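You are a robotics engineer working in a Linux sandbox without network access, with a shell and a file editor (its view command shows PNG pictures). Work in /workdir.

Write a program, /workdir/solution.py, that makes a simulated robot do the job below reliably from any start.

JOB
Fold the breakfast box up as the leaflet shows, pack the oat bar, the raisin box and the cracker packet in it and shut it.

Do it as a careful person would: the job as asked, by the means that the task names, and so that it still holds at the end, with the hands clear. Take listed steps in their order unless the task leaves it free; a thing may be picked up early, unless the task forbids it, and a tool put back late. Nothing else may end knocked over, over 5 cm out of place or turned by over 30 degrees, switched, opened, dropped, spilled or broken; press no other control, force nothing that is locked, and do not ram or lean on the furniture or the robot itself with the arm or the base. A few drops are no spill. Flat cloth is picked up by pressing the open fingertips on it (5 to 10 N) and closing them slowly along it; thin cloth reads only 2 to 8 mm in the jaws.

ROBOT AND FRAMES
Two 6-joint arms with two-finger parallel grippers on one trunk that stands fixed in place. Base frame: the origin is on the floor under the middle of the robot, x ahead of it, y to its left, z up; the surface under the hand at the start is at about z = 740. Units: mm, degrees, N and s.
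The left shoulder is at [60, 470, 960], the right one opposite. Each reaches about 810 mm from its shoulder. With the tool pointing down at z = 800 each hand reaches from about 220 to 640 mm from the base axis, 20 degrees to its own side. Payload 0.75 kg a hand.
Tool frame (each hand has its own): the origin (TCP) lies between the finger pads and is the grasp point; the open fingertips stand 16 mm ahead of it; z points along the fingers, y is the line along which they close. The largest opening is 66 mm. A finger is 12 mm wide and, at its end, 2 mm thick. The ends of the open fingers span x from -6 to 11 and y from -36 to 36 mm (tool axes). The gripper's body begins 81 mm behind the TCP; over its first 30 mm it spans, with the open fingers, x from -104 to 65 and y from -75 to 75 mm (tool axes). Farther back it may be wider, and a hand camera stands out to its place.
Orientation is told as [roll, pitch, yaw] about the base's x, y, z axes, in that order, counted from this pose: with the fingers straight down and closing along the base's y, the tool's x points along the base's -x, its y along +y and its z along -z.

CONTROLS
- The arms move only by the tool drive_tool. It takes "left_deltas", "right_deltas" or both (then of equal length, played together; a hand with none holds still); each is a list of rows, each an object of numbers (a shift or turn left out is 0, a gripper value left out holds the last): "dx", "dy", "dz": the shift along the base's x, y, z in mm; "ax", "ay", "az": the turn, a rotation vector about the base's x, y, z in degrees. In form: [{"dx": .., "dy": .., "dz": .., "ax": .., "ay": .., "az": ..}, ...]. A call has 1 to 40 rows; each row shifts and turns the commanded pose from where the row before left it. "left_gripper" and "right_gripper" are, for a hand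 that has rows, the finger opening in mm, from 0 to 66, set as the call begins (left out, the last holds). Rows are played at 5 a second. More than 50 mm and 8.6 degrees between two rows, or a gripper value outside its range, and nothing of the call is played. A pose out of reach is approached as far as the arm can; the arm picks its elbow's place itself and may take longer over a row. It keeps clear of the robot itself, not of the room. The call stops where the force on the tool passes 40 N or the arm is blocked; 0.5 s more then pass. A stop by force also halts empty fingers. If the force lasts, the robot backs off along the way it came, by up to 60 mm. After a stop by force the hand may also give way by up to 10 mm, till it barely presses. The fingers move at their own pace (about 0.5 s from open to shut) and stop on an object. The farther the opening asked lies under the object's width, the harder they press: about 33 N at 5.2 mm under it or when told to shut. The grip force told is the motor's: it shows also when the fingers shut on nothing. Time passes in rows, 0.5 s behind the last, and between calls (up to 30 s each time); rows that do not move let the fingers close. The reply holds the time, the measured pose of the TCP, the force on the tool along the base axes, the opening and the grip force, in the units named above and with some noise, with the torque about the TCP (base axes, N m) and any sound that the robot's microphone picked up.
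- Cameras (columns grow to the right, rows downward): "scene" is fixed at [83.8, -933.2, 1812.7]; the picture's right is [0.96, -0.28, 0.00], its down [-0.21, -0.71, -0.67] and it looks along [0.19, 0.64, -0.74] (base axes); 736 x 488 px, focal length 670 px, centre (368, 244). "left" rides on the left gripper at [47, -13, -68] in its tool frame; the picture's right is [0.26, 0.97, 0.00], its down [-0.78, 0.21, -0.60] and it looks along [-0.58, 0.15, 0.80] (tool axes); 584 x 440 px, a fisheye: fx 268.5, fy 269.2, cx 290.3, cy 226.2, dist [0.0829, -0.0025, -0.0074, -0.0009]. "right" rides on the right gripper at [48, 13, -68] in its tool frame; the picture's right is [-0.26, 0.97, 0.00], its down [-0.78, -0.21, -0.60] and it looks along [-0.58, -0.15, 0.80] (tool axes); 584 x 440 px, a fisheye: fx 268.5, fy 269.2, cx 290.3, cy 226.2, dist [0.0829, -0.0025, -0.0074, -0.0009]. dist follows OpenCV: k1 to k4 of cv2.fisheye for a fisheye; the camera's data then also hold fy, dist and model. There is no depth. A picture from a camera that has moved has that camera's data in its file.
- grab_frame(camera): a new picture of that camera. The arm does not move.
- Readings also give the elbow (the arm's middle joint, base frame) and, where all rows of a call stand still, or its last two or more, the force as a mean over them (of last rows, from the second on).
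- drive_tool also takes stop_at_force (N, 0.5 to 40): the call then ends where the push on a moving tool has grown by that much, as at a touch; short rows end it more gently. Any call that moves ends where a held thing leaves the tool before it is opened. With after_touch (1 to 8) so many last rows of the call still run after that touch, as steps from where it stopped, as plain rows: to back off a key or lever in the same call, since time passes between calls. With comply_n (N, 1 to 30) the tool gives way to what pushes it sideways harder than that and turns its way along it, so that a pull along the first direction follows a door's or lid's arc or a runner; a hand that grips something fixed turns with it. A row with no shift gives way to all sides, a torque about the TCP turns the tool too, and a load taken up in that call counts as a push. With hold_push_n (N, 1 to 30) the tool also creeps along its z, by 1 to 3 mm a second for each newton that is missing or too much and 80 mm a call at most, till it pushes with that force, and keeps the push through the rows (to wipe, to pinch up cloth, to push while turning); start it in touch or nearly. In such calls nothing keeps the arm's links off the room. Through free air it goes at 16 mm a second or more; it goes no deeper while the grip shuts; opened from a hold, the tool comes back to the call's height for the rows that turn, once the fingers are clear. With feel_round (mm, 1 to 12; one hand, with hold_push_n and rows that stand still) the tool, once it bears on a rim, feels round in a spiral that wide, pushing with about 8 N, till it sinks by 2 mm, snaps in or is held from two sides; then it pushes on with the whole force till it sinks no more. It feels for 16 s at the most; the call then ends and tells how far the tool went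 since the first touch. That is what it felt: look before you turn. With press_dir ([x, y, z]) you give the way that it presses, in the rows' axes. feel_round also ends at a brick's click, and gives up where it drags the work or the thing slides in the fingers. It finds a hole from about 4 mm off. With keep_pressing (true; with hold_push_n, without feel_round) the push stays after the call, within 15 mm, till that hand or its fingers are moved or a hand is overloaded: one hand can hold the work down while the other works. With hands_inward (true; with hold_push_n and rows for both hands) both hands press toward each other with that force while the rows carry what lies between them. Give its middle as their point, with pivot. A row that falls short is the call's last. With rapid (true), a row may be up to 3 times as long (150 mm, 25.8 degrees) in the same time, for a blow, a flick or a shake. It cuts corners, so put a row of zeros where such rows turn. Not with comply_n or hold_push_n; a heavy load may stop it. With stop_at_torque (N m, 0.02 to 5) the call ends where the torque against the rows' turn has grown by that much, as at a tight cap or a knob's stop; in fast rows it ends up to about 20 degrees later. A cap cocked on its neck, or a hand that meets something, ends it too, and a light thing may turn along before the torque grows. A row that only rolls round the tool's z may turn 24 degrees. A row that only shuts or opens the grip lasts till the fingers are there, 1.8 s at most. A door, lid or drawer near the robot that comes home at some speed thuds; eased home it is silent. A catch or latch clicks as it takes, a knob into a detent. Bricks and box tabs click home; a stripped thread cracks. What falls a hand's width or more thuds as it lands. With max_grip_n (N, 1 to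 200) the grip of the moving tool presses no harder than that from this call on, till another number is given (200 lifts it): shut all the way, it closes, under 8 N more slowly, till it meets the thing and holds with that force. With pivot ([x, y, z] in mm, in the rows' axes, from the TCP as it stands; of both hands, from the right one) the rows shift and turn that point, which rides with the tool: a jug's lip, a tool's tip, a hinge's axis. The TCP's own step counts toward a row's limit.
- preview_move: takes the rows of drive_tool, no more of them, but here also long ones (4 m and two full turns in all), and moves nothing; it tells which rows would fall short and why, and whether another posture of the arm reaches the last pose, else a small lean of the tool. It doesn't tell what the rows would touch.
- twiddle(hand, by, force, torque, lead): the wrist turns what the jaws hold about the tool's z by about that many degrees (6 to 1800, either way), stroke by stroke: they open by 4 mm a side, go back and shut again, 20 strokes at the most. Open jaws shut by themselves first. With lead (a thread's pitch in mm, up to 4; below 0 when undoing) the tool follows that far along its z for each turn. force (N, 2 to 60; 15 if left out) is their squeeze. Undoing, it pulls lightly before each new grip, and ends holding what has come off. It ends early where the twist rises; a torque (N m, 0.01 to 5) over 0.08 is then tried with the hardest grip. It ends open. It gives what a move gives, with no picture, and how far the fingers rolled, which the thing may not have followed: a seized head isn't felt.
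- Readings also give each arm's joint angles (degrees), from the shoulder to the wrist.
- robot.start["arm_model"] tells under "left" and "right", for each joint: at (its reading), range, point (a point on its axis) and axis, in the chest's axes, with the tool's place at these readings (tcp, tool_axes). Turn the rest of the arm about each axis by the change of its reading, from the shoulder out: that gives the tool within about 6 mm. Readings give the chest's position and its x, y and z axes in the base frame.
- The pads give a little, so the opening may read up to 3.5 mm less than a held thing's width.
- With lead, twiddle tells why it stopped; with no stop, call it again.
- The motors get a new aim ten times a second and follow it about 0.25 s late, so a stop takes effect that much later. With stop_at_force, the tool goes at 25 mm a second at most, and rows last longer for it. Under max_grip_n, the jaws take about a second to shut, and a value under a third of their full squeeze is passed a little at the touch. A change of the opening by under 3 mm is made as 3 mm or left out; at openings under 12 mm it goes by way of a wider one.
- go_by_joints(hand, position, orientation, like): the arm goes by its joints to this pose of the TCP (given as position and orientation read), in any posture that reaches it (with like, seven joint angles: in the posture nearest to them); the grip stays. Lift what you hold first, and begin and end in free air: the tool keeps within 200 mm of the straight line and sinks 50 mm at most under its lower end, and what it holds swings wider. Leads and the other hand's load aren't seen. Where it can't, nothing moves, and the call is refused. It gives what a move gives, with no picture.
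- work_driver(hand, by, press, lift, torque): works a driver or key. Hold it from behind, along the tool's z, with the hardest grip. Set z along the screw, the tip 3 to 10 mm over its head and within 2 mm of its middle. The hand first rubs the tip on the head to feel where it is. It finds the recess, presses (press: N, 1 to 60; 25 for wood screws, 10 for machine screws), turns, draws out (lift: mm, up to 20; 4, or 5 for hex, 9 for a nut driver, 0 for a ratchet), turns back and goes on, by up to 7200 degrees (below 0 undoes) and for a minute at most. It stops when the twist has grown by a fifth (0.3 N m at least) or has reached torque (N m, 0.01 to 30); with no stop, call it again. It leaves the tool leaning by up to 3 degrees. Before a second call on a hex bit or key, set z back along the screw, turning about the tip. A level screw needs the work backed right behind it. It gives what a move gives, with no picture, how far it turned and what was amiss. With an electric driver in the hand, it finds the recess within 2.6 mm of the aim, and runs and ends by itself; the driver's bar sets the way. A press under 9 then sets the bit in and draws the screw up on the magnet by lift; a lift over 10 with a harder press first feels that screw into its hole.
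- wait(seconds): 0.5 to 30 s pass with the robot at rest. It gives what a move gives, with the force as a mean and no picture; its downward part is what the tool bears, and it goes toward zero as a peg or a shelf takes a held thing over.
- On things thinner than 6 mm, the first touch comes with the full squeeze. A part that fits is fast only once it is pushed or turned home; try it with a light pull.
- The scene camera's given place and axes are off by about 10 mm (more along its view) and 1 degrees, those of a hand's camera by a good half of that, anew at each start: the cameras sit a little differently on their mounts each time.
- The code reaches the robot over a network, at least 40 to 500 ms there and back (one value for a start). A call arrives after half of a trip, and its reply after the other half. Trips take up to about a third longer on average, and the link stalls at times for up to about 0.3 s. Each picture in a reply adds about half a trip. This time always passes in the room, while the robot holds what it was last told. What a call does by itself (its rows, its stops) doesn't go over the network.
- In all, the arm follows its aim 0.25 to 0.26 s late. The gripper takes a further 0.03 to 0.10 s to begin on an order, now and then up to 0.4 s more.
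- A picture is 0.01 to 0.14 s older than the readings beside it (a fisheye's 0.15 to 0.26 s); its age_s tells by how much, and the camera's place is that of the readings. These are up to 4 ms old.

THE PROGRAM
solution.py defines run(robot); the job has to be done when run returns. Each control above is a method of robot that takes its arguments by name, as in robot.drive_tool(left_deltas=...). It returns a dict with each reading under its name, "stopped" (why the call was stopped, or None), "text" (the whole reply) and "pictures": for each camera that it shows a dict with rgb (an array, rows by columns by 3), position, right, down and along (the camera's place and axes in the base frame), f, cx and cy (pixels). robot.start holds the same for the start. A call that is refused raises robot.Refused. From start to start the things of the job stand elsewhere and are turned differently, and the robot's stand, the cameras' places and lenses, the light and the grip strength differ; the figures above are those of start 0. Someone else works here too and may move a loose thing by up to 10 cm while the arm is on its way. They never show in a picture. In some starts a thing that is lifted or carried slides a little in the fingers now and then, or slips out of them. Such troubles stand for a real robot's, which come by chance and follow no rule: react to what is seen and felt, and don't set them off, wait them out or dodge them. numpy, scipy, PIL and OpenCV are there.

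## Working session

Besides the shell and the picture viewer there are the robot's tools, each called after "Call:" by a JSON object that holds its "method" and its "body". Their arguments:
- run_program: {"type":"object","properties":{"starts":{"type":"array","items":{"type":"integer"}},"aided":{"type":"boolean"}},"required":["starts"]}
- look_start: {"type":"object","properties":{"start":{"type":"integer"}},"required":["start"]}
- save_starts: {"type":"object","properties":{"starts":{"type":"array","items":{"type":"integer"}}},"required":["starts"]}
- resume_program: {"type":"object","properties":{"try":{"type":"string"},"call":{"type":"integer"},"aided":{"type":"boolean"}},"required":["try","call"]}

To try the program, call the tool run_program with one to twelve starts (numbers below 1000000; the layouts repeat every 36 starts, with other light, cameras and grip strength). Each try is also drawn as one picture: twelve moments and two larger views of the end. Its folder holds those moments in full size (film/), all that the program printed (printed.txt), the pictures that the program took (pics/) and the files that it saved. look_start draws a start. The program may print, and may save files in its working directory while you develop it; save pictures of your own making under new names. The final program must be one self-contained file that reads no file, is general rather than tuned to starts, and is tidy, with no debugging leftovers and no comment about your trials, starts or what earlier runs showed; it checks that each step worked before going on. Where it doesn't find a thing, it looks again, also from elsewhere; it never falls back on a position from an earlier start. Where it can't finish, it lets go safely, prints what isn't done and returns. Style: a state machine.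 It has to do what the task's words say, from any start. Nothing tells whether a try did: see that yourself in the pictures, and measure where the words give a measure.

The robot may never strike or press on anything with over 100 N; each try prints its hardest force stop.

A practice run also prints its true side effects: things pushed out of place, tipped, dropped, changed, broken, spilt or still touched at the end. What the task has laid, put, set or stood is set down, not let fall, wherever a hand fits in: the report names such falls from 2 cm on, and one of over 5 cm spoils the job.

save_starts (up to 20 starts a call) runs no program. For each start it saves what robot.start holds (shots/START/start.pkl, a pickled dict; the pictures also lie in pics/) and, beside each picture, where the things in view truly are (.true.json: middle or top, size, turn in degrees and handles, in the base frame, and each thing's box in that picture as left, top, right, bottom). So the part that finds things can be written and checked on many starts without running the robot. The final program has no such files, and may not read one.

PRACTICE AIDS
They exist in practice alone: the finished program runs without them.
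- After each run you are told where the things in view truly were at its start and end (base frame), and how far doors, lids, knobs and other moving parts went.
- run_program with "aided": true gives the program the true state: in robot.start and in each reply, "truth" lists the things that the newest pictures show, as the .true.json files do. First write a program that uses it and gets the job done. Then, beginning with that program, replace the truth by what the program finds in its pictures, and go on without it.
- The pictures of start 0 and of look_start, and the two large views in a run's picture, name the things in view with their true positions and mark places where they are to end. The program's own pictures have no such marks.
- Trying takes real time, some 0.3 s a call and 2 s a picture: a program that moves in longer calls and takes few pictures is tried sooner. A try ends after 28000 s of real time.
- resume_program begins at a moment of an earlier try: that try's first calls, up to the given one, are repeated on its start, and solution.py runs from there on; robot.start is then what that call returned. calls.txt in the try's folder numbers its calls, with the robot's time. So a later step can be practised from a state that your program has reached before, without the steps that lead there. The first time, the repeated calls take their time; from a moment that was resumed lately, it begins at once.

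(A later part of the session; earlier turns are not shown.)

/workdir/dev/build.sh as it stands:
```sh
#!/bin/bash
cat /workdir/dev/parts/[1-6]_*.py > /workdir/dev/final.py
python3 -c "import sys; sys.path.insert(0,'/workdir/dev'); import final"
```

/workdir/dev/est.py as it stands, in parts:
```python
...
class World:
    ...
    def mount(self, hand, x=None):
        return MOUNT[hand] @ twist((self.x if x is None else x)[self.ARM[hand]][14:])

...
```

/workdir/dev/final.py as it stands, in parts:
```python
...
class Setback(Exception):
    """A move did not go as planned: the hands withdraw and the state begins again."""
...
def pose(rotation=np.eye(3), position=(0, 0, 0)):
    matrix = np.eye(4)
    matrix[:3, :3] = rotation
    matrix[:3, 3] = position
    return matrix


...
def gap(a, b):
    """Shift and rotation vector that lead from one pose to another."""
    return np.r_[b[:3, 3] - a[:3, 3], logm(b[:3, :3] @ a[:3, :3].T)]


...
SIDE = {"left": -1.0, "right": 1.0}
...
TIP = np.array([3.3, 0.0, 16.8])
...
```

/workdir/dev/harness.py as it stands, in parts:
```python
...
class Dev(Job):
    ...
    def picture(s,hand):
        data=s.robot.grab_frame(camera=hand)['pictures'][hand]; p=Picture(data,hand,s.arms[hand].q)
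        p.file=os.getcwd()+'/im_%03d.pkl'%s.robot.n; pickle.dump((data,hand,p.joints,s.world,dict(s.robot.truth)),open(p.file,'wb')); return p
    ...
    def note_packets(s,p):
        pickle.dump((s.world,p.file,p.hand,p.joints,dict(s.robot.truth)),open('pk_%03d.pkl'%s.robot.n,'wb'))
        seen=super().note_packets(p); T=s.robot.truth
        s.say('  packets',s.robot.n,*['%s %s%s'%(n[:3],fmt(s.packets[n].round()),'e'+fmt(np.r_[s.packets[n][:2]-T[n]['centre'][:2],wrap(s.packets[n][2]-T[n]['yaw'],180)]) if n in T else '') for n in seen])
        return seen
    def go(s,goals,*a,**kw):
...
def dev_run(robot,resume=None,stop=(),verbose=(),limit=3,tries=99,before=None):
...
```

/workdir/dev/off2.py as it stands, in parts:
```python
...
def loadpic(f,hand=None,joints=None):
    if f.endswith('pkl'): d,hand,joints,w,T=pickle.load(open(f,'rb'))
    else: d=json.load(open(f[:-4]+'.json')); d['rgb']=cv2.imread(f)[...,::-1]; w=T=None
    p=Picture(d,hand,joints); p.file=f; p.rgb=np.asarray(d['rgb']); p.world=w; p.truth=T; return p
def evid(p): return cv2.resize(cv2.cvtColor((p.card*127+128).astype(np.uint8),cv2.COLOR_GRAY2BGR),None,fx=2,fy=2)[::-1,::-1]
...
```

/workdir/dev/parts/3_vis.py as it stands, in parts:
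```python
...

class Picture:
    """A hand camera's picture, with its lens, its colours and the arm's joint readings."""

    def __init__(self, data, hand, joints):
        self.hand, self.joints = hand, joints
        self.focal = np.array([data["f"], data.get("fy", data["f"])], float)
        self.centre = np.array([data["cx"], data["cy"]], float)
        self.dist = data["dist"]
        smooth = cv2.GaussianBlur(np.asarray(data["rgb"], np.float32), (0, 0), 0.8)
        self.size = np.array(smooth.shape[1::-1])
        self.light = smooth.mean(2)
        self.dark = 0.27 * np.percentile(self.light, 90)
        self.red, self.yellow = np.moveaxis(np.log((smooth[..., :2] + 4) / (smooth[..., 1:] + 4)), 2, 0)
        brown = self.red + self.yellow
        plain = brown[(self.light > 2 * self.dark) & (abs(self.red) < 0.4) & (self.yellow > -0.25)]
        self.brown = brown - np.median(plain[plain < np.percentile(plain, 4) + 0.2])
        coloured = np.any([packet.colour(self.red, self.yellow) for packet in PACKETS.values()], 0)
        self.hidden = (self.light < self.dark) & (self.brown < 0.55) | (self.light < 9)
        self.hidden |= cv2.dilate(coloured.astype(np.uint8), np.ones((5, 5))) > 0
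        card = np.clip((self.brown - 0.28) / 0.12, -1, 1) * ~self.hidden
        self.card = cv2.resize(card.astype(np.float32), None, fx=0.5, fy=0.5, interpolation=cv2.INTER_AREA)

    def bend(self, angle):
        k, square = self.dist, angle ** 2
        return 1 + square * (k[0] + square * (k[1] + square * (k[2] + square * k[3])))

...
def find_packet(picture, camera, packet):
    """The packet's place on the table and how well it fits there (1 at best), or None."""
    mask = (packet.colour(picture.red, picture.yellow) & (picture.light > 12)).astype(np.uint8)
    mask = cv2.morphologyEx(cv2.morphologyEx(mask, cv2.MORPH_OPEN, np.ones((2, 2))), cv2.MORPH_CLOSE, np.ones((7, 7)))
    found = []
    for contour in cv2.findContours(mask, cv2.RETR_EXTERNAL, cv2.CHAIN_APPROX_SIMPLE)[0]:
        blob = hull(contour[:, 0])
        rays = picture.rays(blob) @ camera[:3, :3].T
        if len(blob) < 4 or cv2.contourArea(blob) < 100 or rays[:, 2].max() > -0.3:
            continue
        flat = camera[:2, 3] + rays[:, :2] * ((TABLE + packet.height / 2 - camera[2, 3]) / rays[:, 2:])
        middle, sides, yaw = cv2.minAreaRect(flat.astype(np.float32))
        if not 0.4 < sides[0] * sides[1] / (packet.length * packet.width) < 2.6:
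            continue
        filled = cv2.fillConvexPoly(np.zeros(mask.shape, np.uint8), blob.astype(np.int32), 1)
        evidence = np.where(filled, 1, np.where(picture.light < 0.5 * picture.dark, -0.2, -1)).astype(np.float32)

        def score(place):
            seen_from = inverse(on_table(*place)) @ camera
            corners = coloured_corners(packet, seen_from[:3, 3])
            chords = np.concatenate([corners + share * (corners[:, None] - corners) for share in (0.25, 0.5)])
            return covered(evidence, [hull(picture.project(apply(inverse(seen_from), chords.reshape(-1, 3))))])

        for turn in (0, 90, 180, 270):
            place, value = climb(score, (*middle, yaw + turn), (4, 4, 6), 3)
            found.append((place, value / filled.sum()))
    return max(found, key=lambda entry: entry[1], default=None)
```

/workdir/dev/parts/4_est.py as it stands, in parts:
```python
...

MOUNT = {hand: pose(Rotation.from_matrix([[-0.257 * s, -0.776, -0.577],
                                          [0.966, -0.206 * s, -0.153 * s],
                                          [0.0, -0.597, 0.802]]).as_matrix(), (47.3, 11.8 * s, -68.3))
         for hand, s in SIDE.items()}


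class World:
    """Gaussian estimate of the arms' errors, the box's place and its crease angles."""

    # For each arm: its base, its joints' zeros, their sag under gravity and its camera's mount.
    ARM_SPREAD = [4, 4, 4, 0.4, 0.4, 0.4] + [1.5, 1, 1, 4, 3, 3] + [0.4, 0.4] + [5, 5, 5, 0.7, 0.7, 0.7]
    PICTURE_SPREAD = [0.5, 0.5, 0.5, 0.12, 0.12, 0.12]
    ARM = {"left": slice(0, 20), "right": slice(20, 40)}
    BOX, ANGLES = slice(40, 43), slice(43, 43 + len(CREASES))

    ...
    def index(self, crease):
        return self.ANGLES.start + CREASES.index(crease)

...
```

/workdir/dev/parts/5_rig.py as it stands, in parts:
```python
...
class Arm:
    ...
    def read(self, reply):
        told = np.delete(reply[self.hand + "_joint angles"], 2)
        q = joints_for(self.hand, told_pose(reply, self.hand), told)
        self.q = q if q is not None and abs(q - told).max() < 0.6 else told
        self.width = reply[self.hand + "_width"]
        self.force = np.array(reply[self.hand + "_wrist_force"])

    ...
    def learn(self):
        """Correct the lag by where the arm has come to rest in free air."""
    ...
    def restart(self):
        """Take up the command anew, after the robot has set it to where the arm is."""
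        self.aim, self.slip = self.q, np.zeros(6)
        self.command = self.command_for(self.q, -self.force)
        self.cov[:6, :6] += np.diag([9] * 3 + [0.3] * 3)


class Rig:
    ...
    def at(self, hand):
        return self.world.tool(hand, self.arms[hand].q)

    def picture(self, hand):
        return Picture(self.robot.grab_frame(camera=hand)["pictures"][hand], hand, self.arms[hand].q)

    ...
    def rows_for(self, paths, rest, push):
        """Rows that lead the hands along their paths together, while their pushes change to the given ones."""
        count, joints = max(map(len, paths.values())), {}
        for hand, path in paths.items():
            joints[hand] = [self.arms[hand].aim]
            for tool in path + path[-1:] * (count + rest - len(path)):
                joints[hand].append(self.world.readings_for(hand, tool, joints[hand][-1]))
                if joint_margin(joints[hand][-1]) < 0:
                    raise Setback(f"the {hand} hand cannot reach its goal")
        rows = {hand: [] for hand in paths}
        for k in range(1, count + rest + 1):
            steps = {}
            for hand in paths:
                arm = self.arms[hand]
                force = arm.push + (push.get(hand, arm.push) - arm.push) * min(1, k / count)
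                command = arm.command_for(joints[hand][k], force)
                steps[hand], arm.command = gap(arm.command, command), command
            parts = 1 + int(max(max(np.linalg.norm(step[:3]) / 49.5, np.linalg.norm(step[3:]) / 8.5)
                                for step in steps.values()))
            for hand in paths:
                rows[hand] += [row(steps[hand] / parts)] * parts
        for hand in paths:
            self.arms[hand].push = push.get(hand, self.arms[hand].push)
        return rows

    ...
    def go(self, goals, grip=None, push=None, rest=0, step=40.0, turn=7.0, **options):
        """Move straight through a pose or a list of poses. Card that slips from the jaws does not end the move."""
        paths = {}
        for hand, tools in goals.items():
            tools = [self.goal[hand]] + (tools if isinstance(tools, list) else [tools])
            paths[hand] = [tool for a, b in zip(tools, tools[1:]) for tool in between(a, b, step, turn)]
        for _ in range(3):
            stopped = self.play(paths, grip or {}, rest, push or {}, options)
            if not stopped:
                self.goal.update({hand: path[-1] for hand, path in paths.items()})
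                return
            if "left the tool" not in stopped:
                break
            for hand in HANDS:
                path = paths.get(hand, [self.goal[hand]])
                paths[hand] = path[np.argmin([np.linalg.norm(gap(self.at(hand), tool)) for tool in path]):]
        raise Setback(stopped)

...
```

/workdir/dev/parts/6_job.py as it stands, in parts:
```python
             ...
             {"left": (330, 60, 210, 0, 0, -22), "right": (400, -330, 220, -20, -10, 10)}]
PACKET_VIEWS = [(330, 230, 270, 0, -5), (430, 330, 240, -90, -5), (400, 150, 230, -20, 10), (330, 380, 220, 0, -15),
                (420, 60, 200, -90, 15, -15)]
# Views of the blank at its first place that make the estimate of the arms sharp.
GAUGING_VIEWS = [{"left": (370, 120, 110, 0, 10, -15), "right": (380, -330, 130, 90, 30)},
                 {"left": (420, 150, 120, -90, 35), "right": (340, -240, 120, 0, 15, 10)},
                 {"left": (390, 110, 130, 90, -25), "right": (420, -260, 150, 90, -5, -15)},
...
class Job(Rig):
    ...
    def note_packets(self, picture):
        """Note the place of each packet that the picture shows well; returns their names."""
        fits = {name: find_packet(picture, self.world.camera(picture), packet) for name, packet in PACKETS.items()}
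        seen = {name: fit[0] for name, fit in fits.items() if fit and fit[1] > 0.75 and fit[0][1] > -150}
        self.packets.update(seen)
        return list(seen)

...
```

```bash
cd /workdir; sed -n 401,800p dev/parts/6_job.py
```

```text
        if self.in_the_way(name):
            self.move_packet(name, on_table(*self.free_spot(name)))
        return True

    def free_spot(self, name):
        """A place on the table, out of the way, where the packet is easy to grasp again."""
        spots = [(x, y, yaw) for x in range(600, 340, -10) for y in range(350, 180, -10) for yaw in (0, 90)]
        for margin in (24, 14):
            for spot in sorted(spots, key=lambda spot: spot[0] - 2 * spot[1]):
                outline = self.footprint(name, 0, spot)
                if outline[:, 0].min() > 315 and outline[:, 1].max() < 372 and not self.in_the_way(name, spot) \
                        and np.linalg.norm(spot[:2] - shoulder("left")[:2]) < 570 \
                        and not self.crowded(name, self.footprint(name, margin, spot)):
                    return spot
        raise GiveUp(f"no free place for the {name}")

    def plan_grasp(self, name, destination):
        """The left hand's poses for taking the packet and for setting it down; None if it cannot be taken."""
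        plans = []
        for lean in (0, 10, -10, 20, -20):
            for closing in (Y, -Y):
                grasp = frame((0, 0, 0), (sin(lean), 0, -cos(lean)), closing) @ pose(position=10 * Z)
                grasp = raised(seated(raised(grasp, TABLE), 0, 4), -TABLE)
                for turn in (0, 180):
                    take, leave = on_table(*self.packets[name]) @ grasp, destination @ pose(rot(Z, turn)) @ grasp
                    margin = self.margin("left", [take, raised(take, 110), leave, raised(leave, 110)])
                    if margin > 5:
                        swing = abs(self.joints("left", take) - self.joints("left", leave))[5]
                        plans.append((abs(lean) / 4 + swing / 60 - min(margin, 15), take, leave))
        refused = []
        for _, take, leave in sorted(plans, key=lambda plan: plan[0]):
            if not any(np.allclose(take, other) for other in refused):
                nearer = pose(position=(-10, 0, -6)) @ take
                if self.clear_of_robot("left", self.route("left", raised(take, 50), 110)[::4] + [nearer]):
                    return take, leave
                refused.append(take)
        return None

    def nudge_packet(self, name):
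        """Draw a packet that cannot be grasped where it lies toward the middle of the left hand's reach."""
        start = self.packets[name]
        ends = [start + (far * cos(way), far * sin(way), 0) for far in (40, 70, 100, 130) for way in range(0, 360, 15)]

        def cost(end):
            swept = np.vstack([self.footprint(name, 5, start), self.footprint(name, 8, end)])
            blocked = self.crowded(name, swept) + overlap(self.footprint(name, 0, end), self.box_footprint())
            too_far = max(0, np.linalg.norm(end[:2] - shoulder("left")[:2]) - 550)
            return 500 * blocked + 3 * too_far + 3 * max(0, 295 - end[0]) + 3 * max(0, end[1] - max(340, start[1])) \
                + np.linalg.norm(end - start)

        end = min(ends, key=cost)
        tool = self.pressing_pose("left", [start[:2], end[:2]], 14)

        def tool_at(place, height):
            return {"left": tool(place[:2], PACKETS[name].height + height)}

        self.travel(tool_at(start, 30), self.headroom(), grip={"left": 14})
        self.drag(tool_at, start, end, 4)
        self.packets[name] = end

    def move_packet(self, name, destination):
        packet, start = PACKETS[name], self.packets[name]
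        plan = self.plan_grasp(name, destination)
        if plan is None:
            return self.nudge_packet(name)
        take, leave = plan
        self.travel({"left": raised(take, 60)}, self.headroom(), grip={"left": packet.width + 18})
        if name not in self.note_packets(self.picture("left")):
            raise Setback(f"the {name} has been moved")
        shift = self.packets[name] - start
        if np.linalg.norm(shift[:2]) > 15 or abs(wrap(shift[2], 180)) > 12:
            return
        take = on_table(*start + (*shift[:2], wrap(shift[2], 180))) @ inverse(on_table(*start)) @ take
        self.glide({"left": raised(take, 26)}, step=20)
        self.go({"left": take}, step=12, rest=1)
        self.jaws("left", 0, force=10)
        if abs(self.arms["left"].width - packet.width + 1) > 5:
            raise Setback(f"the {name} is not in the fingers")
        height = 66 if self.state == "pack" else 32
        self.travel({"left": raised(leave, 14)}, height)
        held = self.arms["left"].width > packet.width - 8
        if held:
            self.go({"left": leave}, step=7, rest=1)
        self.jaws("left", min(OPEN, packet.width + 10))
        self.go({"left": raised(leave, 70)}, step=25)
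        self.packets[name] = np.r_[destination[:2, 3], bearing(destination[:2, 0])]
        self.seek_packet(name)

    # -------------------------------------------------------------- folding

    def holding_pose(self, hand, spot, height, lean, width, closing):
        return seated(self.world.box() @ slanted((*spot, 0), SIDE[hand] * lean, closing), width, height)

    def hold_down(self, hand, spot, lean, width, closing):
        """Press the box's floor on the table with both fingertips."""
        def tool(height):
            return {hand: self.holding_pose(hand, spot, height, lean, width, closing)}

        self.travel(tool(70), self.headroom(), grip={hand: width})
        self.glance(hand)
        self.glide(tool(12), step=20)
        self.go(tool(CARD), push={hand: -13 * Z}, step=6)

    def let_up(self, hand):
        self.go({hand: raised(self.goal[hand], 80)}, push={hand: NO_PUSH}, step=25)

    def flap_frame(self, hand, name, station, lean):
        """The frame on a flap's crease, the hand's closing sense in it and its lean along the crease."""
        edge = self.world.box() @ crease_frame(name, station)
        sense = -np.sign(edge[0, 0]) if hand == "right" else 1.0
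        aside = Y * np.tan(np.radians(lean)) * np.sign(edge[:3, 1] @ (edge[:3, 3] - shoulder(hand)))
        return edge, sense, aside

    def nip(self, hand, name, station, length, inside=8, roll=36, lean=0):
        """Start a flat flap: one fingertip stands behind its crease, the other takes its edge up as the hand rolls."""
        edge, sense, aside = self.flap_frame(hand, name, station, lean)
        width = min(OPEN, length + inside + 7)
        level = -np.degrees(2.6 / width)

        def tool(height, angle, opening):
            return edge @ frame((-inside, 0, height + 5 * sin(lean)), aside + (sin(angle), 0, -cos(angle)),
                                sense * np.array([cos(angle), 0, sin(angle)]), -sense * opening / 2)

        self.travel({hand: tool(28, level, width)}, self.headroom(), grip={hand: width})
        self.glance(hand)
        self.glide({hand: tool(10, level, width)}, step=8)
        self.go({hand: tool(CARD, level, width)}, push={hand: -8 * Z}, step=5)
        self.go({hand: [tool(CARD, level, width - 2), tool(CARD, level, width - 5)]},
                push={hand: -15 * Z}, grip={hand: width - 4})
        self.press(hand, 20)
        self.jaws(hand, length - 8, force=18)
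        width = self.arms[hand].width
        self.go({hand: tool(CARD, roll, width - 2)}, turn=7.5)
        self.go({hand: [tool(12, roll, width), tool(45, roll - 10, width)]},
                grip={hand: self.arms[hand].width + 3}, push={hand: NO_PUSH}, step=25)

    def swing(self, hand, tool, normal, stages):
        """Push a flap round its crease in stages, each time as hard as it takes."""
        force = 7.0
        for low, high in zip(stages, stages[1:]):
            self.go({hand: [tool(angle) for angle in np.linspace(low, high, int((high - low) / 10) + 2)[1:]]},
                    push={hand: force * normal(high)}, step=10)
            self.insist(hand)
            force = np.clip(self.arms[hand].push @ normal(high), 4, 16)

    def sweep(self, name, station, length, top, lean):
        """Fold a started flap far over with the outer finger of the right hand, so that it springs back upright."""
        edge, sense, aside = self.flap_frame("right", name, station, lean)

        def finger(out, height):
            return edge @ frame((out, 0, height + 1), aside + (-sin(5), 0, -cos(5)), sense * X, sense * 30)

        def tool(angle):
            if angle <= 90:
                return finger((length - 2) * cos(angle) + 1.5 * sin(angle), max(1, (length - 6) * sin(angle) - 6))
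            return finger((length - 9) * cos(angle) + 1.5 * sin(angle), 1.5 + (length - 9) * sin(angle) - 1.5 * cos(angle))

        def normal(angle):
            return edge[:3, :3] @ ((-sin(angle), 0, cos(angle)) if angle > 90 else -X)

        start = self.angle(name)
        self.travel({"right": finger(length + 10, length + 15)}, 70, grip={"right": 60})
        self.glide({"right": finger(length + 8, 12)}, step=15)
        self.go({"right": finger(length + 5, 1)}, step=6)
        self.swing("right", tool, normal, [start] + [a for a in (35, 65, 95, 120, 140, 158) if start < a < top - 5] + [top])
        back = [tool(angle) for angle in np.linspace(top, 90, 5)] + [finger(10, length - 8), finger(25, length + 25)]
        self.go({"right": back}, push={"right": NO_PUSH}, step=20)

    def fold_side(self, end):
        name, s = end + " side", ENDS[end]
        station = {"near": -40, "far": -78}[end]
        if self.angle(name) < 5:
            self.expect({name: (12, 0, 36)})
            return self.nip("right", name, station, WALL)
        self.expect({name: (87, 0, 105), end + " front ear": (-38, -60, 30), end + " back ear": (-38, -60, 30)})
        self.hold_down("left", {"near": (40, -10), "far": (-40, -45)}[end], 30, 40, X)
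        self.sweep(name, station, WALL, 172, 13)
        self.let_up("left")

    def fold_ears(self, hand, pair, ends):
        """Turn ears in with a finger and pinch each against its side wall, so that it springs back square."""
        box, s = self.world.box(), -SIDE[hand]
        self.expect({f"{end} {pair} ear": (87, -45, 120) for end in ends})
        self.hold_down(OTHER[hand], (0, -45 * s), 10, 60, X * s)
        for end in ends:
            def tool(out, along, opening, height=22):
                return box @ slanted((ENDS[end] * (out + opening / 2), s * along, height), -22 * s, -X * s)

            def arc(angle, opening, height=22):
                out = 96.5 - 36 * sin(angle) + 12 * max(0, cos(angle)) + 6 * (angle < -60)
                return tool(out, 98.2 + 36 * cos(angle) + 6 * sin(max(angle, 0)), opening, height)

            self.travel({hand: arc(-65, 0, 75)}, 75, grip={hand: 0})
            self.glide({hand: arc(-65, 0)}, step=25)
            self.go({hand: [arc(angle, 0) for angle in np.linspace(-50, 0, 4)]}, step=15)
            self.go({hand: [arc(40, 54)] * 2 + [arc(angle, 54) for angle in np.linspace(55, 135, 7)]},
                    grip={hand: 54}, step=15)
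            self.go({hand: tool(81, 60, 14)}, grip={hand: 14}, rest=3, step=15)
            self.go({hand: [tool(27, 60, OPEN)] * 3 + [tool(36, 60, OPEN), tool(36, 70, OPEN, 75)]},
                    grip={hand: OPEN}, step=15)
        self.let_up(OTHER[hand])

    def at_front(self, along, height, lean, finger=0.0):
        """The left hand's pose on the box's middle line, closing across the front wall and leaning toward the back."""
        return self.world.box() @ slanted((0, along, height), -lean, Y, finger)

    def in_box(self, along, up):
        """A force that lies in the box's middle plane."""
        return self.world.box()[:3, :3] @ (0, along, up)

    def break_wall_top(self):
        """Raise the front wall, pinch it at its upper crease and bend the wall's top over."""
        def wedge(along, height, lean=40):
            return self.at_front(along, height, lean, 20)

        def pinch(angle, lean):
            return self.at_front(101.6 + 48.1 * cos(angle) - sin(lean), 1.5 + 48.1 * sin(angle) - cos(lean), lean)

        self.expect({"front": (29, 0, 60), "top": (42, 0, 81)})
        self.hold_down("right", (0, -45), 20, 50, X)
        self.travel({"left": wedge(212, 40)}, self.headroom(), grip={"left": 40})
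        self.glide({"left": wedge(210, 12)}, step=15)
        self.go({"left": wedge(204, 1.5)}, step=6)
        self.go({"left": [wedge(196, 2), wedge(186, 6), wedge(170, 12), wedge(153, 19)]},
                push={"left": self.in_box(-4, 1)}, step=8)
        self.go({"left": [wedge(101.6 + 50 * cos(angle), 1.5 + 50 * sin(angle), lean)
                          for angle, lean in ((30, 38), (45, 32), (60, 22), (78, 10))]},
                push={"left": self.in_box(-3, 0)}, step=10)
        self.go({"left": pinch(80, 10)}, grip={"left": 12}, push={"left": NO_PUSH}, rest=2)
        self.jaws("left", 0)
        self.go({"left": [pinch(70, 8), pinch(55, 2)]}, push={"left": self.in_box(2, -5)}, step=10)
        self.go({"left": [pinch(40, -8), pinch(25, -17), pinch(10, -25)]}, step=10)
        self.go({"left": [pinch(25, -15), pinch(38, -15)]}, push={"left": NO_PUSH}, step=10)
        self.go({"left": pinch(38, -15)}, grip={"left": 39}, rest=2)
        self.go({"left": [self.at_front(128, 85, -15), self.at_front(128, 110, 0)]})
        self.let_up("right")

    def lock_front(self):
        """Roll the inner wall over the ears, pinch the double wall and press its tabs into their slots."""
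        def rear_finger(along, height, lean, opening=39):
            return self.at_front(along, height, lean, -opening / 2)

        self.expect({"front": (90, 21, 99), "top": (82, 22, 100), "inner": (98, 2, 110)})
        self.hold_down("right", (0, -45), 22, 50, X)
        self.travel({"left": rear_finger(160, 105, 15)}, self.headroom(), grip={"left": 39})
        self.glide({"left": rear_finger(160, 60, 38)})
        self.go({"left": [rear_finger(along, height, 38) for along, height in ((140, 64), (118, 68), (95, 67), (75, 61))]},
                push={"left": self.in_box(-3, -2)}, step=12)
        self.go({"left": [rear_finger(66, 47, 22), rear_finger(66, 30, 5)]}, push={"left": -6 * Z}, step=6)
        self.go({"left": [rear_finger(70, 18, -7.5), rear_finger(74, 9, -15)]}, push={"left": self.in_box(1, -4)}, step=6)
        self.go({"left": self.goal["left"] @ pose(position=9.5 * Y)}, grip={"left": 0}, push={"left": NO_PUSH},
                rest=4, step=10, max_grip_n=200)
        self.go({"left": rear_finger(93, 14, 0, 9)}, push={"left": -8 * Z}, rest=1)
        self.go({"left": rear_finger(93, 13, -14, 13)}, push={"left": -12 * Z}, rest=2)
        self.go({"left": self.at_front(98, 15, 0)}, grip={"left": 30}, push={"left": NO_PUSH}, rest=2)
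        self.go({"left": [self.at_front(98, 22, 0), self.at_front(98, 90, 0)]}, grip={"left": 60})
        self.let_up("right")

    def rod(self, point, lean=45):
        """The right hand's pose with its shut fingers on a point, coming from behind the box."""
        return self.world.box() @ slanted(point, lean, -X)

    def on_lid(self, back, lid, out, off=4.0, lean=52):
        """The right hand's pose on the lid's outer face, so far out from its crease."""
        panel = panel_poses({"back": back, "lid": lid})[NAMES.index("lid")]
        return self.rod(apply(panel, (0, -149.7 - out, CARD / 2 - off)), lean)

    def break_back_wall(self):
        """Hold the back wall down and tilt the tray up from it; the lid then stands off the table."""
        box = self.world.box()
        self.expect({"back": (14, 0, 39), "lid": (0, -21, 21)})
        self.take_side_wall()
        self.travel({"right": self.rod((0, -122, 40), 40)}, 110, grip={"right": 0})
        self.glide({"right": self.rod((0, -122, 17), 40)}, step=15)
        self.go({"right": self.rod((0, -122, 6), 40)}, push={"right": -14 * Z}, step=6)
        self.go({"left": [self.side_grip(box, tilt) for tilt in np.r_[np.linspace(4, 55, 15), np.linspace(55, 20, 6)]]})
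        self.go({"right": self.rod((0, -160, 90), 40)}, push={"right": NO_PUSH})
        self.go({"left": [self.side_grip(box, tilt) for tilt in np.linspace(15, 0, 4)]})
        self.leave_side_wall(box)

    def raise_back_wall(self):
        def tool(angle, out=218):
            return self.on_lid(angle, 0, out, lean=np.interp(angle, (40, 90), (50, 40)))

        start = self.angle("back") + self.angle("lid")
        self.expect({"back": (23, 0, 60), "lid": (0, -21, 21)})
        self.hold_down("left", (0, 0), 20, 40, -X)
        self.travel({"right": tool(max(start - 6, 2), 262)}, self.headroom(), grip={"right": 0})
        self.glide({"right": tool(max(start - 5, 2), 222)}, step=15)
        self.go({"right": [tool(angle) for angle in np.linspace(start, 90, 16)]})
        self.go({"right": [tool(angle) for angle in np.linspace(90, 30, 10)] + [tool(20), tool(16, 272)]})
        self.let_up("left")

    def pin_pose(self, spot, angle, off=0.0):
        """The left hand's pose on the lid, which it has brought down to this angle."""
        out = -101.6 - spot[1]
        return self.holding_pose("left", (spot[0], -101.6 - out * cos(angle)), CARD + out * sin(angle) + off, 30, 40, X)

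    def lower_lid(self, spot, angle):
        start = self.angle("back") + self.angle("lid")
        self.travel({"left": self.pin_pose(spot, start, 30)}, self.headroom(), grip={"left": 40})
        self.glance("left")
        self.glide({"left": [self.pin_pose(spot, a) for a in np.linspace(start, angle, 4)]}, step=20)

    def release_lid(self, spot):
        rise = [self.pin_pose(spot, angle) for angle in (8, 16, 24)] + [self.pin_pose(spot, 24, 70)]
        self.go({"left": rise}, push={"left": NO_PUSH}, step=20)

    def watch_lid(self, doubts):
        """Measure the lid's place and flaps while it is pinned flat, with the right camera alone."""
        self.travel({"right": self.world.box() @ slanted((0, -400, 130), 12, -X)}, 80, grip={"right": OPEN})
        self.world.loosen(4, 1.5)
        if not self.world.observe([self.picture("right")], doubts, ("lid", "tuck", "near wing", "far wing")):
            raise Setback("the lid is not made out")

    def fold_wing(self, end):
        name, spot = end + " wing", (-45 * ENDS[end], -228)
        self.expect({"back": (self.angle("back"), 0, 45), "lid": (0, -21, 21), name: (92, 0, 120)})
        self.lower_lid(spot, 4)
        self.go({"left": self.pin_pose(spot, 0)}, push={"left": -13 * Z}, step=6)
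        for crease in ("back", "lid"):
            self.world.set_crease(crease, 0, 0.05)
        self.watch_lid({})
        for _ in range(4):
            if self.angle(name) < 6:
                self.nip("right", name, -262, LID_FLAP, inside=16, roll=30, lean=15)
                self.watch_lid({name: (12, 0, 36)})
        if self.angle(name) >= 6:
            self.sweep(name, -262, LID_FLAP, 172, 15)
        self.travel({"right": self.rod((0, -430, 130), 12)}, 110)
        self.release_lid(spot)

    def fold_tuck(self):
        """Bring the fingertips under the lid's flap before the lid is quite down, and push the flap up."""
        def tool(angle):
            return self.rod((0, -343.2 - 29 * cos(angle) - 4 * sin(angle), max(1.5 + 29 * sin(angle) - 3 * cos(angle), 5)))

        spot = (0, -215)
        self.expect({"back": (self.angle("back"), 0, 45), "lid": (0, -21, 21), "tuck": (62, 0, 99)})
        self.lower_lid(spot, 10)
        self.travel({"right": self.rod((0, -425, 25))}, 100, grip={"right": 0})
        self.glide({"right": [self.rod((0, -400, 8)), self.rod((0, -372, 7))]}, step=12)
        self.go({"left": self.pin_pose(spot, 0)}, push={"left": -15 * Z}, step=6)
        self.swing("right", tool, lambda angle: self.in_box(sin(angle), cos(angle)), (20, 60, 95, 120))
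        self.go({"right": [tool(angle) for angle in (100, 80, 60)] + [self.rod((0, -450, 60))]},
                push={"right": NO_PUSH}, step=20)
        self.release_lid(spot)

    def claw(self, lid, flap, out=29):
        """The left hand's pose with one fingertip on the lid and one on its flap, which points the given way."""
        crease = np.array([-102 + 193.5 * sin(lid), 49.6 + 193.5 * cos(lid)])
        offset = out * np.array([sin(flap), cos(flap)]) + 1.5 * np.array([-cos(flap), sin(flap)])
        depth = 1.5 - offset @ (-cos(lid), sin(lid))
        return self.at_front(*crease + offset, np.degrees(np.arcsin(depth / 50)) - (90 - lid), 25)

    def shut_lid(self):
        """The right hand brings the lid over; the left one bends the flap in behind the front wall and presses."""
        back, lid = self.angle("back"), self.angle("lid")
        self.expect({"back": (88, 10, 97), "lid": (92, -10, 98), "tuck": (86, 50, 110)})
        stop = self.at_front(107, 30, 40)
        self.travel({"left": self.at_front(130, 55, 40)}, self.headroom(), grip={"left": 0})
        self.glance("left")
        self.glide({"left": stop}, step=15)
        if back + lid < 60:
            self.travel({"right": self.on_lid(back - 8, lid, 250)}, self.headroom(), grip={"right": 0})
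            self.glide({"right": self.on_lid(back - 5, lid, 178)}, step=15)
            self.go({"right": [self.on_lid(angle, 0, 178) for angle in np.linspace(back + lid, 80, 10)]})
            self.go({"right": self.on_lid(82, 0, 100)}, step=25)
            back, lid = 90, 0
        else:
            self.travel({"right": self.on_lid(back, lid, 100, 40)}, self.headroom(), grip={"right": 0})
        for shares in ((0, 0.17, 0.33), (0.5, 0.66), (0.8, 0.92, 1)):
            stages = [(back + (90 - back) * min(1, 2 * share), lid + (73 - lid) * share) for share in shares]
            self.go({"right": [self.on_lid(*stage, 100, lean=54) for stage in stages]},
                    push={"right": self.in_box(3 * cos(stages[-1][1]), -3 * sin(stages[-1][1]))}, step=12)
        self.glide({"left": [self.at_front(140, 45, 30), self.at_front(150, 135, 10)]})
        self.glide({"left": [raised(self.claw(75, 112), height) for height in (35, 15)]}, grip={"left": 50})
        self.go({"left": self.claw(75, 112)}, step=8)
        self.glide({"right": [self.on_lid(90, 73, 90, 22, 54), self.rod((0, -130, 70), 50), self.rod((0, -125, 32))]},
                   push={"right": NO_PUSH}, step=25)
        self.go({"right": self.rod((0, -106, 32))}, push={"right": self.in_box(3, 0)}, step=8)
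        self.go({"left": [self.claw(75, flap) for flap in (130, 150, 165, 178)]}, push={"left": self.in_box(-5, 0)}, step=8)
        self.go({"left": self.claw(80, 178, 26)}, push={"left": self.in_box(-4, -3)}, step=8)
        self.go({"left": [self.at_front(55, 76, 5, -25), self.at_front(68, 70, 0, -25)]}, push={"left": -2 * Z}, step=8)
        self.go({"left": self.at_front(68, 50, 0, -25)}, push={"left": -12 * Z}, step=6)
        self.go({"left": self.at_front(68, 110, 0, -25), "right": self.rod((0, -140, 50))},
                push=dict.fromkeys(HANDS, NO_PUSH), step=15)
        for crease in ("back", "lid"):
            self.world.set_crease(crease, 70, 3.0)


def run(robot):
    Job(robot).run()
```

```bash
cd /workdir; python3 - <<'E'
import re
p='dev/parts/3_vis.py'; s=open(p).read()
s=s.replace('''class Picture:
    """A hand camera's picture, with its lens, its colours and the arm's joint readings."""

    def __init__(self, data, hand, joints):''','''MOUNT = {hand: pose(Rotation.from_matrix([[-0.257 * s, -0.776, -0.577],
                                          [0.966, -0.206 * s, -0.153 * s],
                                          [0.0, -0.597, 0.802]]).as_matrix(), (47.3, 11.8 * s, -68.3))
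         for hand, s in SIDE.items()}


class Picture:
    """A hand camera's picture, with its lens, its colours and the arm's joint readings."""

    def __init__(self, data, hand, joints, opening):''')
s=s.replace('''        brown = self.red + self.yellow
        plain = brown[(self.light > 2 * self.dark) & (abs(self.red) < 0.4) & (self.yellow > -0.25)]''','''        brown, self.gripper = self.red + self.yellow, self.gripper_mask(opening)
        plain = brown[(self.light > 2 * self.dark) & (abs(self.red) < 0.4) & (self.yellow > -0.25) & ~self.gripper]''')
s=s.replace('''(self.brown < 0.55) | (self.light < 9)''','''(self.brown < 0.55) | (self.light < 9) | self.gripper''')
s=s.replace('''    def bend(self, angle):''','''    def gripper_mask(self, opening):
        """The pixels that show the glossy roots of the fingers."""
        mount, (columns, rows) = MOUNT[self.hand], self.size
        rays = self.rays(np.mgrid[2:columns:4, 2:rows:4].T) @ mount[:3, :3].T
        seen = mount[:3, 3] + rays * (TIP[0] - mount[0, 3]) / np.minimum(rays[..., :1], -1e-3)
        mask = (seen[..., 2] < 2) & (abs(seen[..., 1]) > opening / 2 - 6)
        return cv2.resize(mask.astype(np.uint8), (columns, rows), interpolation=cv2.INTER_NEAREST) > 0

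    def bend(self, angle):''')
s=s.replace('''    mask = (packet.colour(picture.red, picture.yellow) & (picture.light > 12)).astype(np.uint8)''','''    mask = (packet.colour(picture.red, picture.yellow) & (picture.light > 12) & ~picture.gripper).astype(np.uint8)''')
s=s.replace('''        evidence = np.where(filled, 1, np.where(picture.light < 0.5 * picture.dark, -0.2, -1)).astype(np.float32)''','''        unknown = picture.gripper | (picture.light < 0.5 * picture.dark)
        evidence = np.where(filled, 1, np.where(unknown, -0.2, -1)).astype(np.float32)''')
open(p,'w').write(s)
p='dev/parts/4_est.py'; s=open(p).read()
a=s.index('MOUNT = '); b=s.index('class World')
s=s[:a]+s[b:]
s=s.replace("the estimate\n\nclass","the estimate\n\nclass")
open(p,'w').write(s)
p='dev/parts/5_rig.py'; s=open(p).read()
s=s.replace('''        return Picture(self.robot.grab_frame(camera=hand)["pictures"][hand], hand, self.arms[hand].q)''','''        arm = self.arms[hand]
        return Picture(self.robot.grab_frame(camera=hand)["pictures"][hand], hand, arm.q, arm.width)''')
s=s.replace('''        for _ in range(3):
            misses = {hand: np.linalg.norm(gap(self.at(hand), self.goal[hand])[:3]) for hand in goals}
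            for hand, miss in misses.items():
                if miss > 30:
                    self.arms[hand].restart()
                    raise Setback(f"the {hand} hand fell short")
                self.arms[hand].learn()
            if max(misses.values()) < 6:
                return
            self.go({hand: self.goal[hand] for hand in goals}, rest=1)
        raise Setback("a hand is held off its goal")''','''        for allowed in (40, 25, 16):
            misses = {hand: np.linalg.norm(gap(self.at(hand), self.goal[hand])[:3]) for hand in goals}
            for hand, miss in misses.items():
                if miss > allowed:
                    self.arms[hand].restart()
                    raise Setback(f"the {hand} hand fell short")
                self.arms[hand].learn()
            if max(misses.values()) < 6:
                return
            self.go({hand: self.goal[hand] for hand in goals}, rest=1)''')
open(p,'w').write(s)
p='dev/parts/6_job.py'; s=open(p).read()
s=s.replace('''        seen = {name: fit[0] for name, fit in fits.items() if fit and fit[1] > 0.75 and fit[0][1] > -150}
''','''        seen = {name: fit[0] for name, fit in fits.items()
                if fit and fit[0][1] > -150 and fit[1] > (0.86 if name in self.packets else 0.75)}
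''')
s=s.replace('''        if name not in self.note_packets(self.picture("left")):
''','''        del self.packets[name]
        if name not in self.note_packets(self.picture("left")):
''')
s=s.replace("(330, 380, 220, 0, -15),","(330, 330, 220, 0, -15),")
open(p,'w').write(s)
p='dev/harness.py'; s=open(p).read()
s=s.replace("p=Picture(data,hand,s.arms[hand].q)","p=Picture(data,hand,s.arms[hand].q,s.arms[hand].width); data['width']=s.arms[hand].width")
open(p,'w').write(s)
p='dev/off2.py'; s=open(p).read()
s=s.replace("Picture(d,hand,joints)","Picture(d,hand,joints,d.get('width',66))")
open(p,'w').write(s)
E
bash dev/build.sh; cat > solution.py <<'E'
import sys; sys.path.insert(0,'/workdir/dev')
from harness import *
def run(robot): dev_run(robot,stop=('front_wall',),verbose=())
E
head -5 dev/parts/4_est.py
```

```text
# ---------------------------------------------------------------- the estimate

class World:
    """Gaussian estimate of the arms' errors, the box's place and its crease angles."""
```

Call:
{"method": "run_program", "body": {"starts": [1,5], "aided": true}}

```text
start 1: the program ran to its end; ended at 561 s after 303 calls; force stops 2, the hardest at 40 N; side effects: none; picture: runs/071_start1/film.png
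truly, at the start (base frame, mm): breakfast box middle [297.0, -42.0, 741.0], turned 159.0 degrees; oat bar middle [374.0, 444.0, 750.0], turned -178.0 degrees; breakfast box inside top [296.0, -44.0, 743.0], turned 159.0 degrees; raisin box middle [284.0, 334.0, 749.0], turned -128.0 degrees; cracker packet middle [483.0, 199.0, 750.0], turned -101.0 degrees; breakfast box left side middle [409.0, -86.0, 741.0], turned to 0.0 degrees (shut 90.0, open 0.0); breakfast box front wall middle [342.0, 75.0, 741.0], turned to -0.0 degrees (shut 90.0, open 0.0); breakfast box left front ear middle [455.0, 33.0, 741.0], turned to -0.0 degrees (shut 90.0, open 0.0); breakfast box wall top middle [352.0, 100.0, 741.0], turned to -0.0 degrees (shut 90.0, open 0.0); breakfast box inner wall middle [362.0, 126.0, 741.0], turned to 0.0 degrees (shut 90.0, open 0.0); breakfast box back wall middle [251.0, -160.0, 741.0], turned to -0.0 degrees (shut 90.0, open 0.0); breakfast box right side middle [184.0, 1.0, 741.0], turned to 0.0 degrees (shut 90.0, open 0.0); breakfast box left back ear middle [364.0, -203.0, 741.0], turned to 0.0 degrees (shut 90.0, open 0.0); breakfast box right front ear middle [231.0, 120.0, 741.0], turned to -0.0 degrees (shut 90.0, open 0.0); breakfast box right back ear middle [139.0, -115.0, 741.0], turned to 0.0 degrees (shut 90.0, open 0.0); breakfast box lid middle [208.0, -272.0, 741.0], turned to 0.0 degrees (shut 90.0, open 0.0)
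truly, at the end (base frame, mm): breakfast box middle [381.0, -49.0, 741.0], turned -180.0 degrees; oat bar middle [374.0, 444.0, 750.0], turned -178.0 degrees; breakfast box inside top [381.0, -51.0, 743.0], turned -180.0 degrees; raisin box middle [284.0, 334.0, 749.0], turned -128.0 degrees; cracker packet middle [390.0, 336.0, 750.0], turned 180.0 degrees; breakfast box inner wall middle [380.0, 131.0, 742.0], turned to 0.1 degrees (shut 90.0, open 0.0); breakfast box wall top middle [380.0, 104.0, 742.0], turned to -0.1 degrees (shut 90.0, open 0.0); breakfast box left back ear middle [451.0, -148.0, 765.0], turned to 87.9 degrees (shut 90.0, open 0.0); breakfast box right back ear middle [289.0, -175.0, 765.0], turned to 6.9 degrees (shut 90.0, open 0.0); breakfast box lid middle [383.0, -296.0, 742.0], turned to -0.0 degrees (shut 90.0, open 0.0); breakfast box left front ear middle [448.0, 51.0, 765.0], turned to 86.5 degrees (shut 90.0, open 0.0); breakfast box back wall middle [382.0, -175.0, 742.0], turned to 0.0 degrees (shut 90.0, open 0.0); breakfast box right front ear middle [314.0, 50.0, 765.0], turned to 87.7 degrees (shut 90.0, open 0.0); breakfast box front wall middle [381.0, 77.0, 742.0], turned to 0.1 degrees (shut 90.0, open 0.0); breakfast box left lid wing middle [494.0, -298.0, 742.0], turned to 0.2 degrees (shut 90.0, open 0.0); breakfast box right lid wing middle [272.0, -299.0, 742.0], turned to 0.2 degrees (shut 90.0, open 0.0)
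truly, parts that move: breakfast box left side turns from 90 (shut) to 0 (open) degrees: 0 at the start, 0 to 160.9 on the way, 90.5 at the end; breakfast box front wall turns from 90 (shut) to 0 (open) degrees: -0 at the start, -0.1 to 1.6 on the way, 0.1 at the end; breakfast box left front ear turns from 90 (shut) to 0 (open) degrees: -0 at the start, -78.1 to 164.9 on the way, 86.5 at the end; breakfast box wall top turns from 90 (shut) to 0 (open) degrees: -0 at the start, -0.2 to -0 on the way, -0.1 at the end; breakfast box inner wall turns from 90 (shut) to 0 (open) degrees: 0 at the start, 0 to 0.2 on the way, 0.1 at the end; breakfast box back wall turns from 90 (shut) to 0 (open) degrees: -0 at the start, -7 to 0.3 on the way, 0 at the end; breakfast box right side turns from 90 (shut) to 0 (open) degrees: 0 at the start, 0 to 161.1 on the way, 90.7 at the end; breakfast box left back ear turns from 90 (shut) to 0 (open) degrees: 0 at the start, -78 to 165.6 on the way, 87.9 at the end
Setback at moving the packets aside: the cracker packet is not in the fingers
Setback at laying the blank out: stopped in row 13 (right hand): the force on the tool passed its limit at 40 N (the readings are from after the stop); the commanded pose is now the measured one
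Setback at the ears: stopped in row 3 (right hand): the force on the tool passed its limit at 40 N (the readings are from after the stop); the commanded pose is now the measured one

start 5: the program ran to its end; ended at 675 s after 345 calls; force stops 0; side effects: none; picture: runs/071_start5/film.png
truly, at the start (base frame, mm): breakfast box middle [337.0, -155.0, 741.0], turned -165.0 degrees; oat bar middle [391.0, 140.0, 750.0], turned -165.0 degrees; breakfast box inside top [337.0, -157.0, 743.0], turned -165.0 degrees; raisin box middle [546.0, 119.0, 749.0], turned -85.0 degrees; cracker packet middle [448.0, 251.0, 750.0], turned -105.0 degrees; breakfast box inner wall middle [291.0, 19.0, 741.0], turned to 0.0 degrees (shut 90.0, open 0.0); breakfast box right side middle [220.0, -186.0, 741.0], turned to 0.0 degrees (shut 90.0, open 0.0); breakfast box wall top middle [297.0, -7.0, 741.0], turned to 0.0 degrees (shut 90.0, open 0.0); breakfast box front wall middle [304.0, -34.0, 741.0], turned to -0.0 degrees (shut 90.0, open 0.0); breakfast box back wall middle [369.0, -277.0, 741.0], turned to -0.0 degrees (shut 90.0, open 0.0); breakfast box left side middle [453.0, -124.0, 741.0], turned to 0.0 degrees (shut 90.0, open 0.0); breakfast box left front ear middle [420.0, -1.0, 741.0], turned to -0.0 degrees (shut 90.0, open 0.0); breakfast box right front ear middle [187.0, -63.0, 741.0], turned to -0.0 degrees (shut 90.0, open 0.0); breakfast box right back ear middle [252.0, -307.0, 741.0], turned to 0.0 degrees (shut 90.0, open 0.0); breakfast box left back ear middle [485.0, -245.0, 741.0], turned to 0.0 degrees (shut 90.0, open 0.0); breakfast box lid middle [400.0, -393.0, 741.0], turned to 0.0 degrees (shut 90.0, open 0.0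)
truly, at the end (base frame, mm): breakfast box middle [416.0, -27.0, 741.0], turned -173.0 degrees; oat bar middle [478.0, 354.0, 750.0], turned -180.0 degrees; breakfast box inside top [417.0, -29.0, 743.0], turned -173.0 degrees; raisin box middle [590.0, 356.0, 749.0], turned -1.0 degrees; cracker packet middle [359.0, 343.0, 750.0], turned 180.0 degrees; breakfast box right back ear middle [336.0, -164.0, 766.0], turned to -4.3 degrees (shut 90.0, open 0.0); breakfast box inner wall middle [393.0, 151.0, 742.0], turned to 0.0 degrees (shut 90.0, open 0.0); breakfast box wall top middle [397.0, 125.0, 742.0], turned to -0.1 degrees (shut 90.0, open 0.0); breakfast box lid middle [448.0, -272.0, 742.0], turned to -0.0 degrees (shut 90.0, open 0.0); breakfast box right lid wing middle [338.0, -289.0, 742.0], turned to 0.3 degrees (shut 90.0, open 0.0); breakfast box front wall middle [400.0, 97.0, 742.0], turned to 0.5 degrees (shut 90.0, open 0.0); breakfast box right front ear middle [287.0, 78.0, 766.0], turned to -40.3 degrees (shut 90.0, open 0.0); breakfast box back wall middle [432.0, -152.0, 742.0], turned to 0.0 degrees (shut 90.0, open 0.0); breakfast box left front ear middle [515.0, 109.0, 764.0], turned to -34.9 degrees (shut 90.0, open 0.0); breakfast box lid flap middle [463.0, -387.0, 742.0], turned to 0.2 degrees (shut 90.0, open 0.0); breakfast box left back ear middle [546.0, -131.0, 764.0], turned to -37.8 degrees (shut 90.0, open 0.0)
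truly, parts that move: breakfast box inner wall turns from 90 (shut) to 0 (open) degrees: 0 at the start, 0 to 0.2 on the way, 0 at the end; breakfast box right side turns from 90 (shut) to 0 (open) degrees: 0 at the start, 0 to 161.4 on the way, 92.3 at the end; breakfast box wall top turns from 90 (shut) to 0 (open) degrees: 0 at the start, -0.1 to 0 on the way, -0.1 at the end; breakfast box front wall turns from 90 (shut) to 0 (open) degrees: -0 at the start, -0 to 1.9 on the way, 0.5 at the end; breakfast box back wall turns from 90 (shut) to 0 (open) degrees: -0 at the start, -7.9 to 0.2 on the way, 0 at the end; breakfast box left side turns from 90 (shut) to 0 (open) degrees: 0 at the start, 0 to 160.9 on the way, 84.4 at the end; breakfast box left front ear turns from 90 (shut) to 0 (open) degrees: -0 at the start, -77.9 to 0.2 on the way, -34.9 at the end; breakfast box right front ear turns from 90 (shut) to 0 (open) degrees: -0 at the start, -78.9 to -0 on the way, -40.3 at the end
Gave up (back ears: 6 tries). Not done: the ears, the front wall, moving the tray, the back wall, the lid's wings, the lid's flap, packing, shutting the lid.
```

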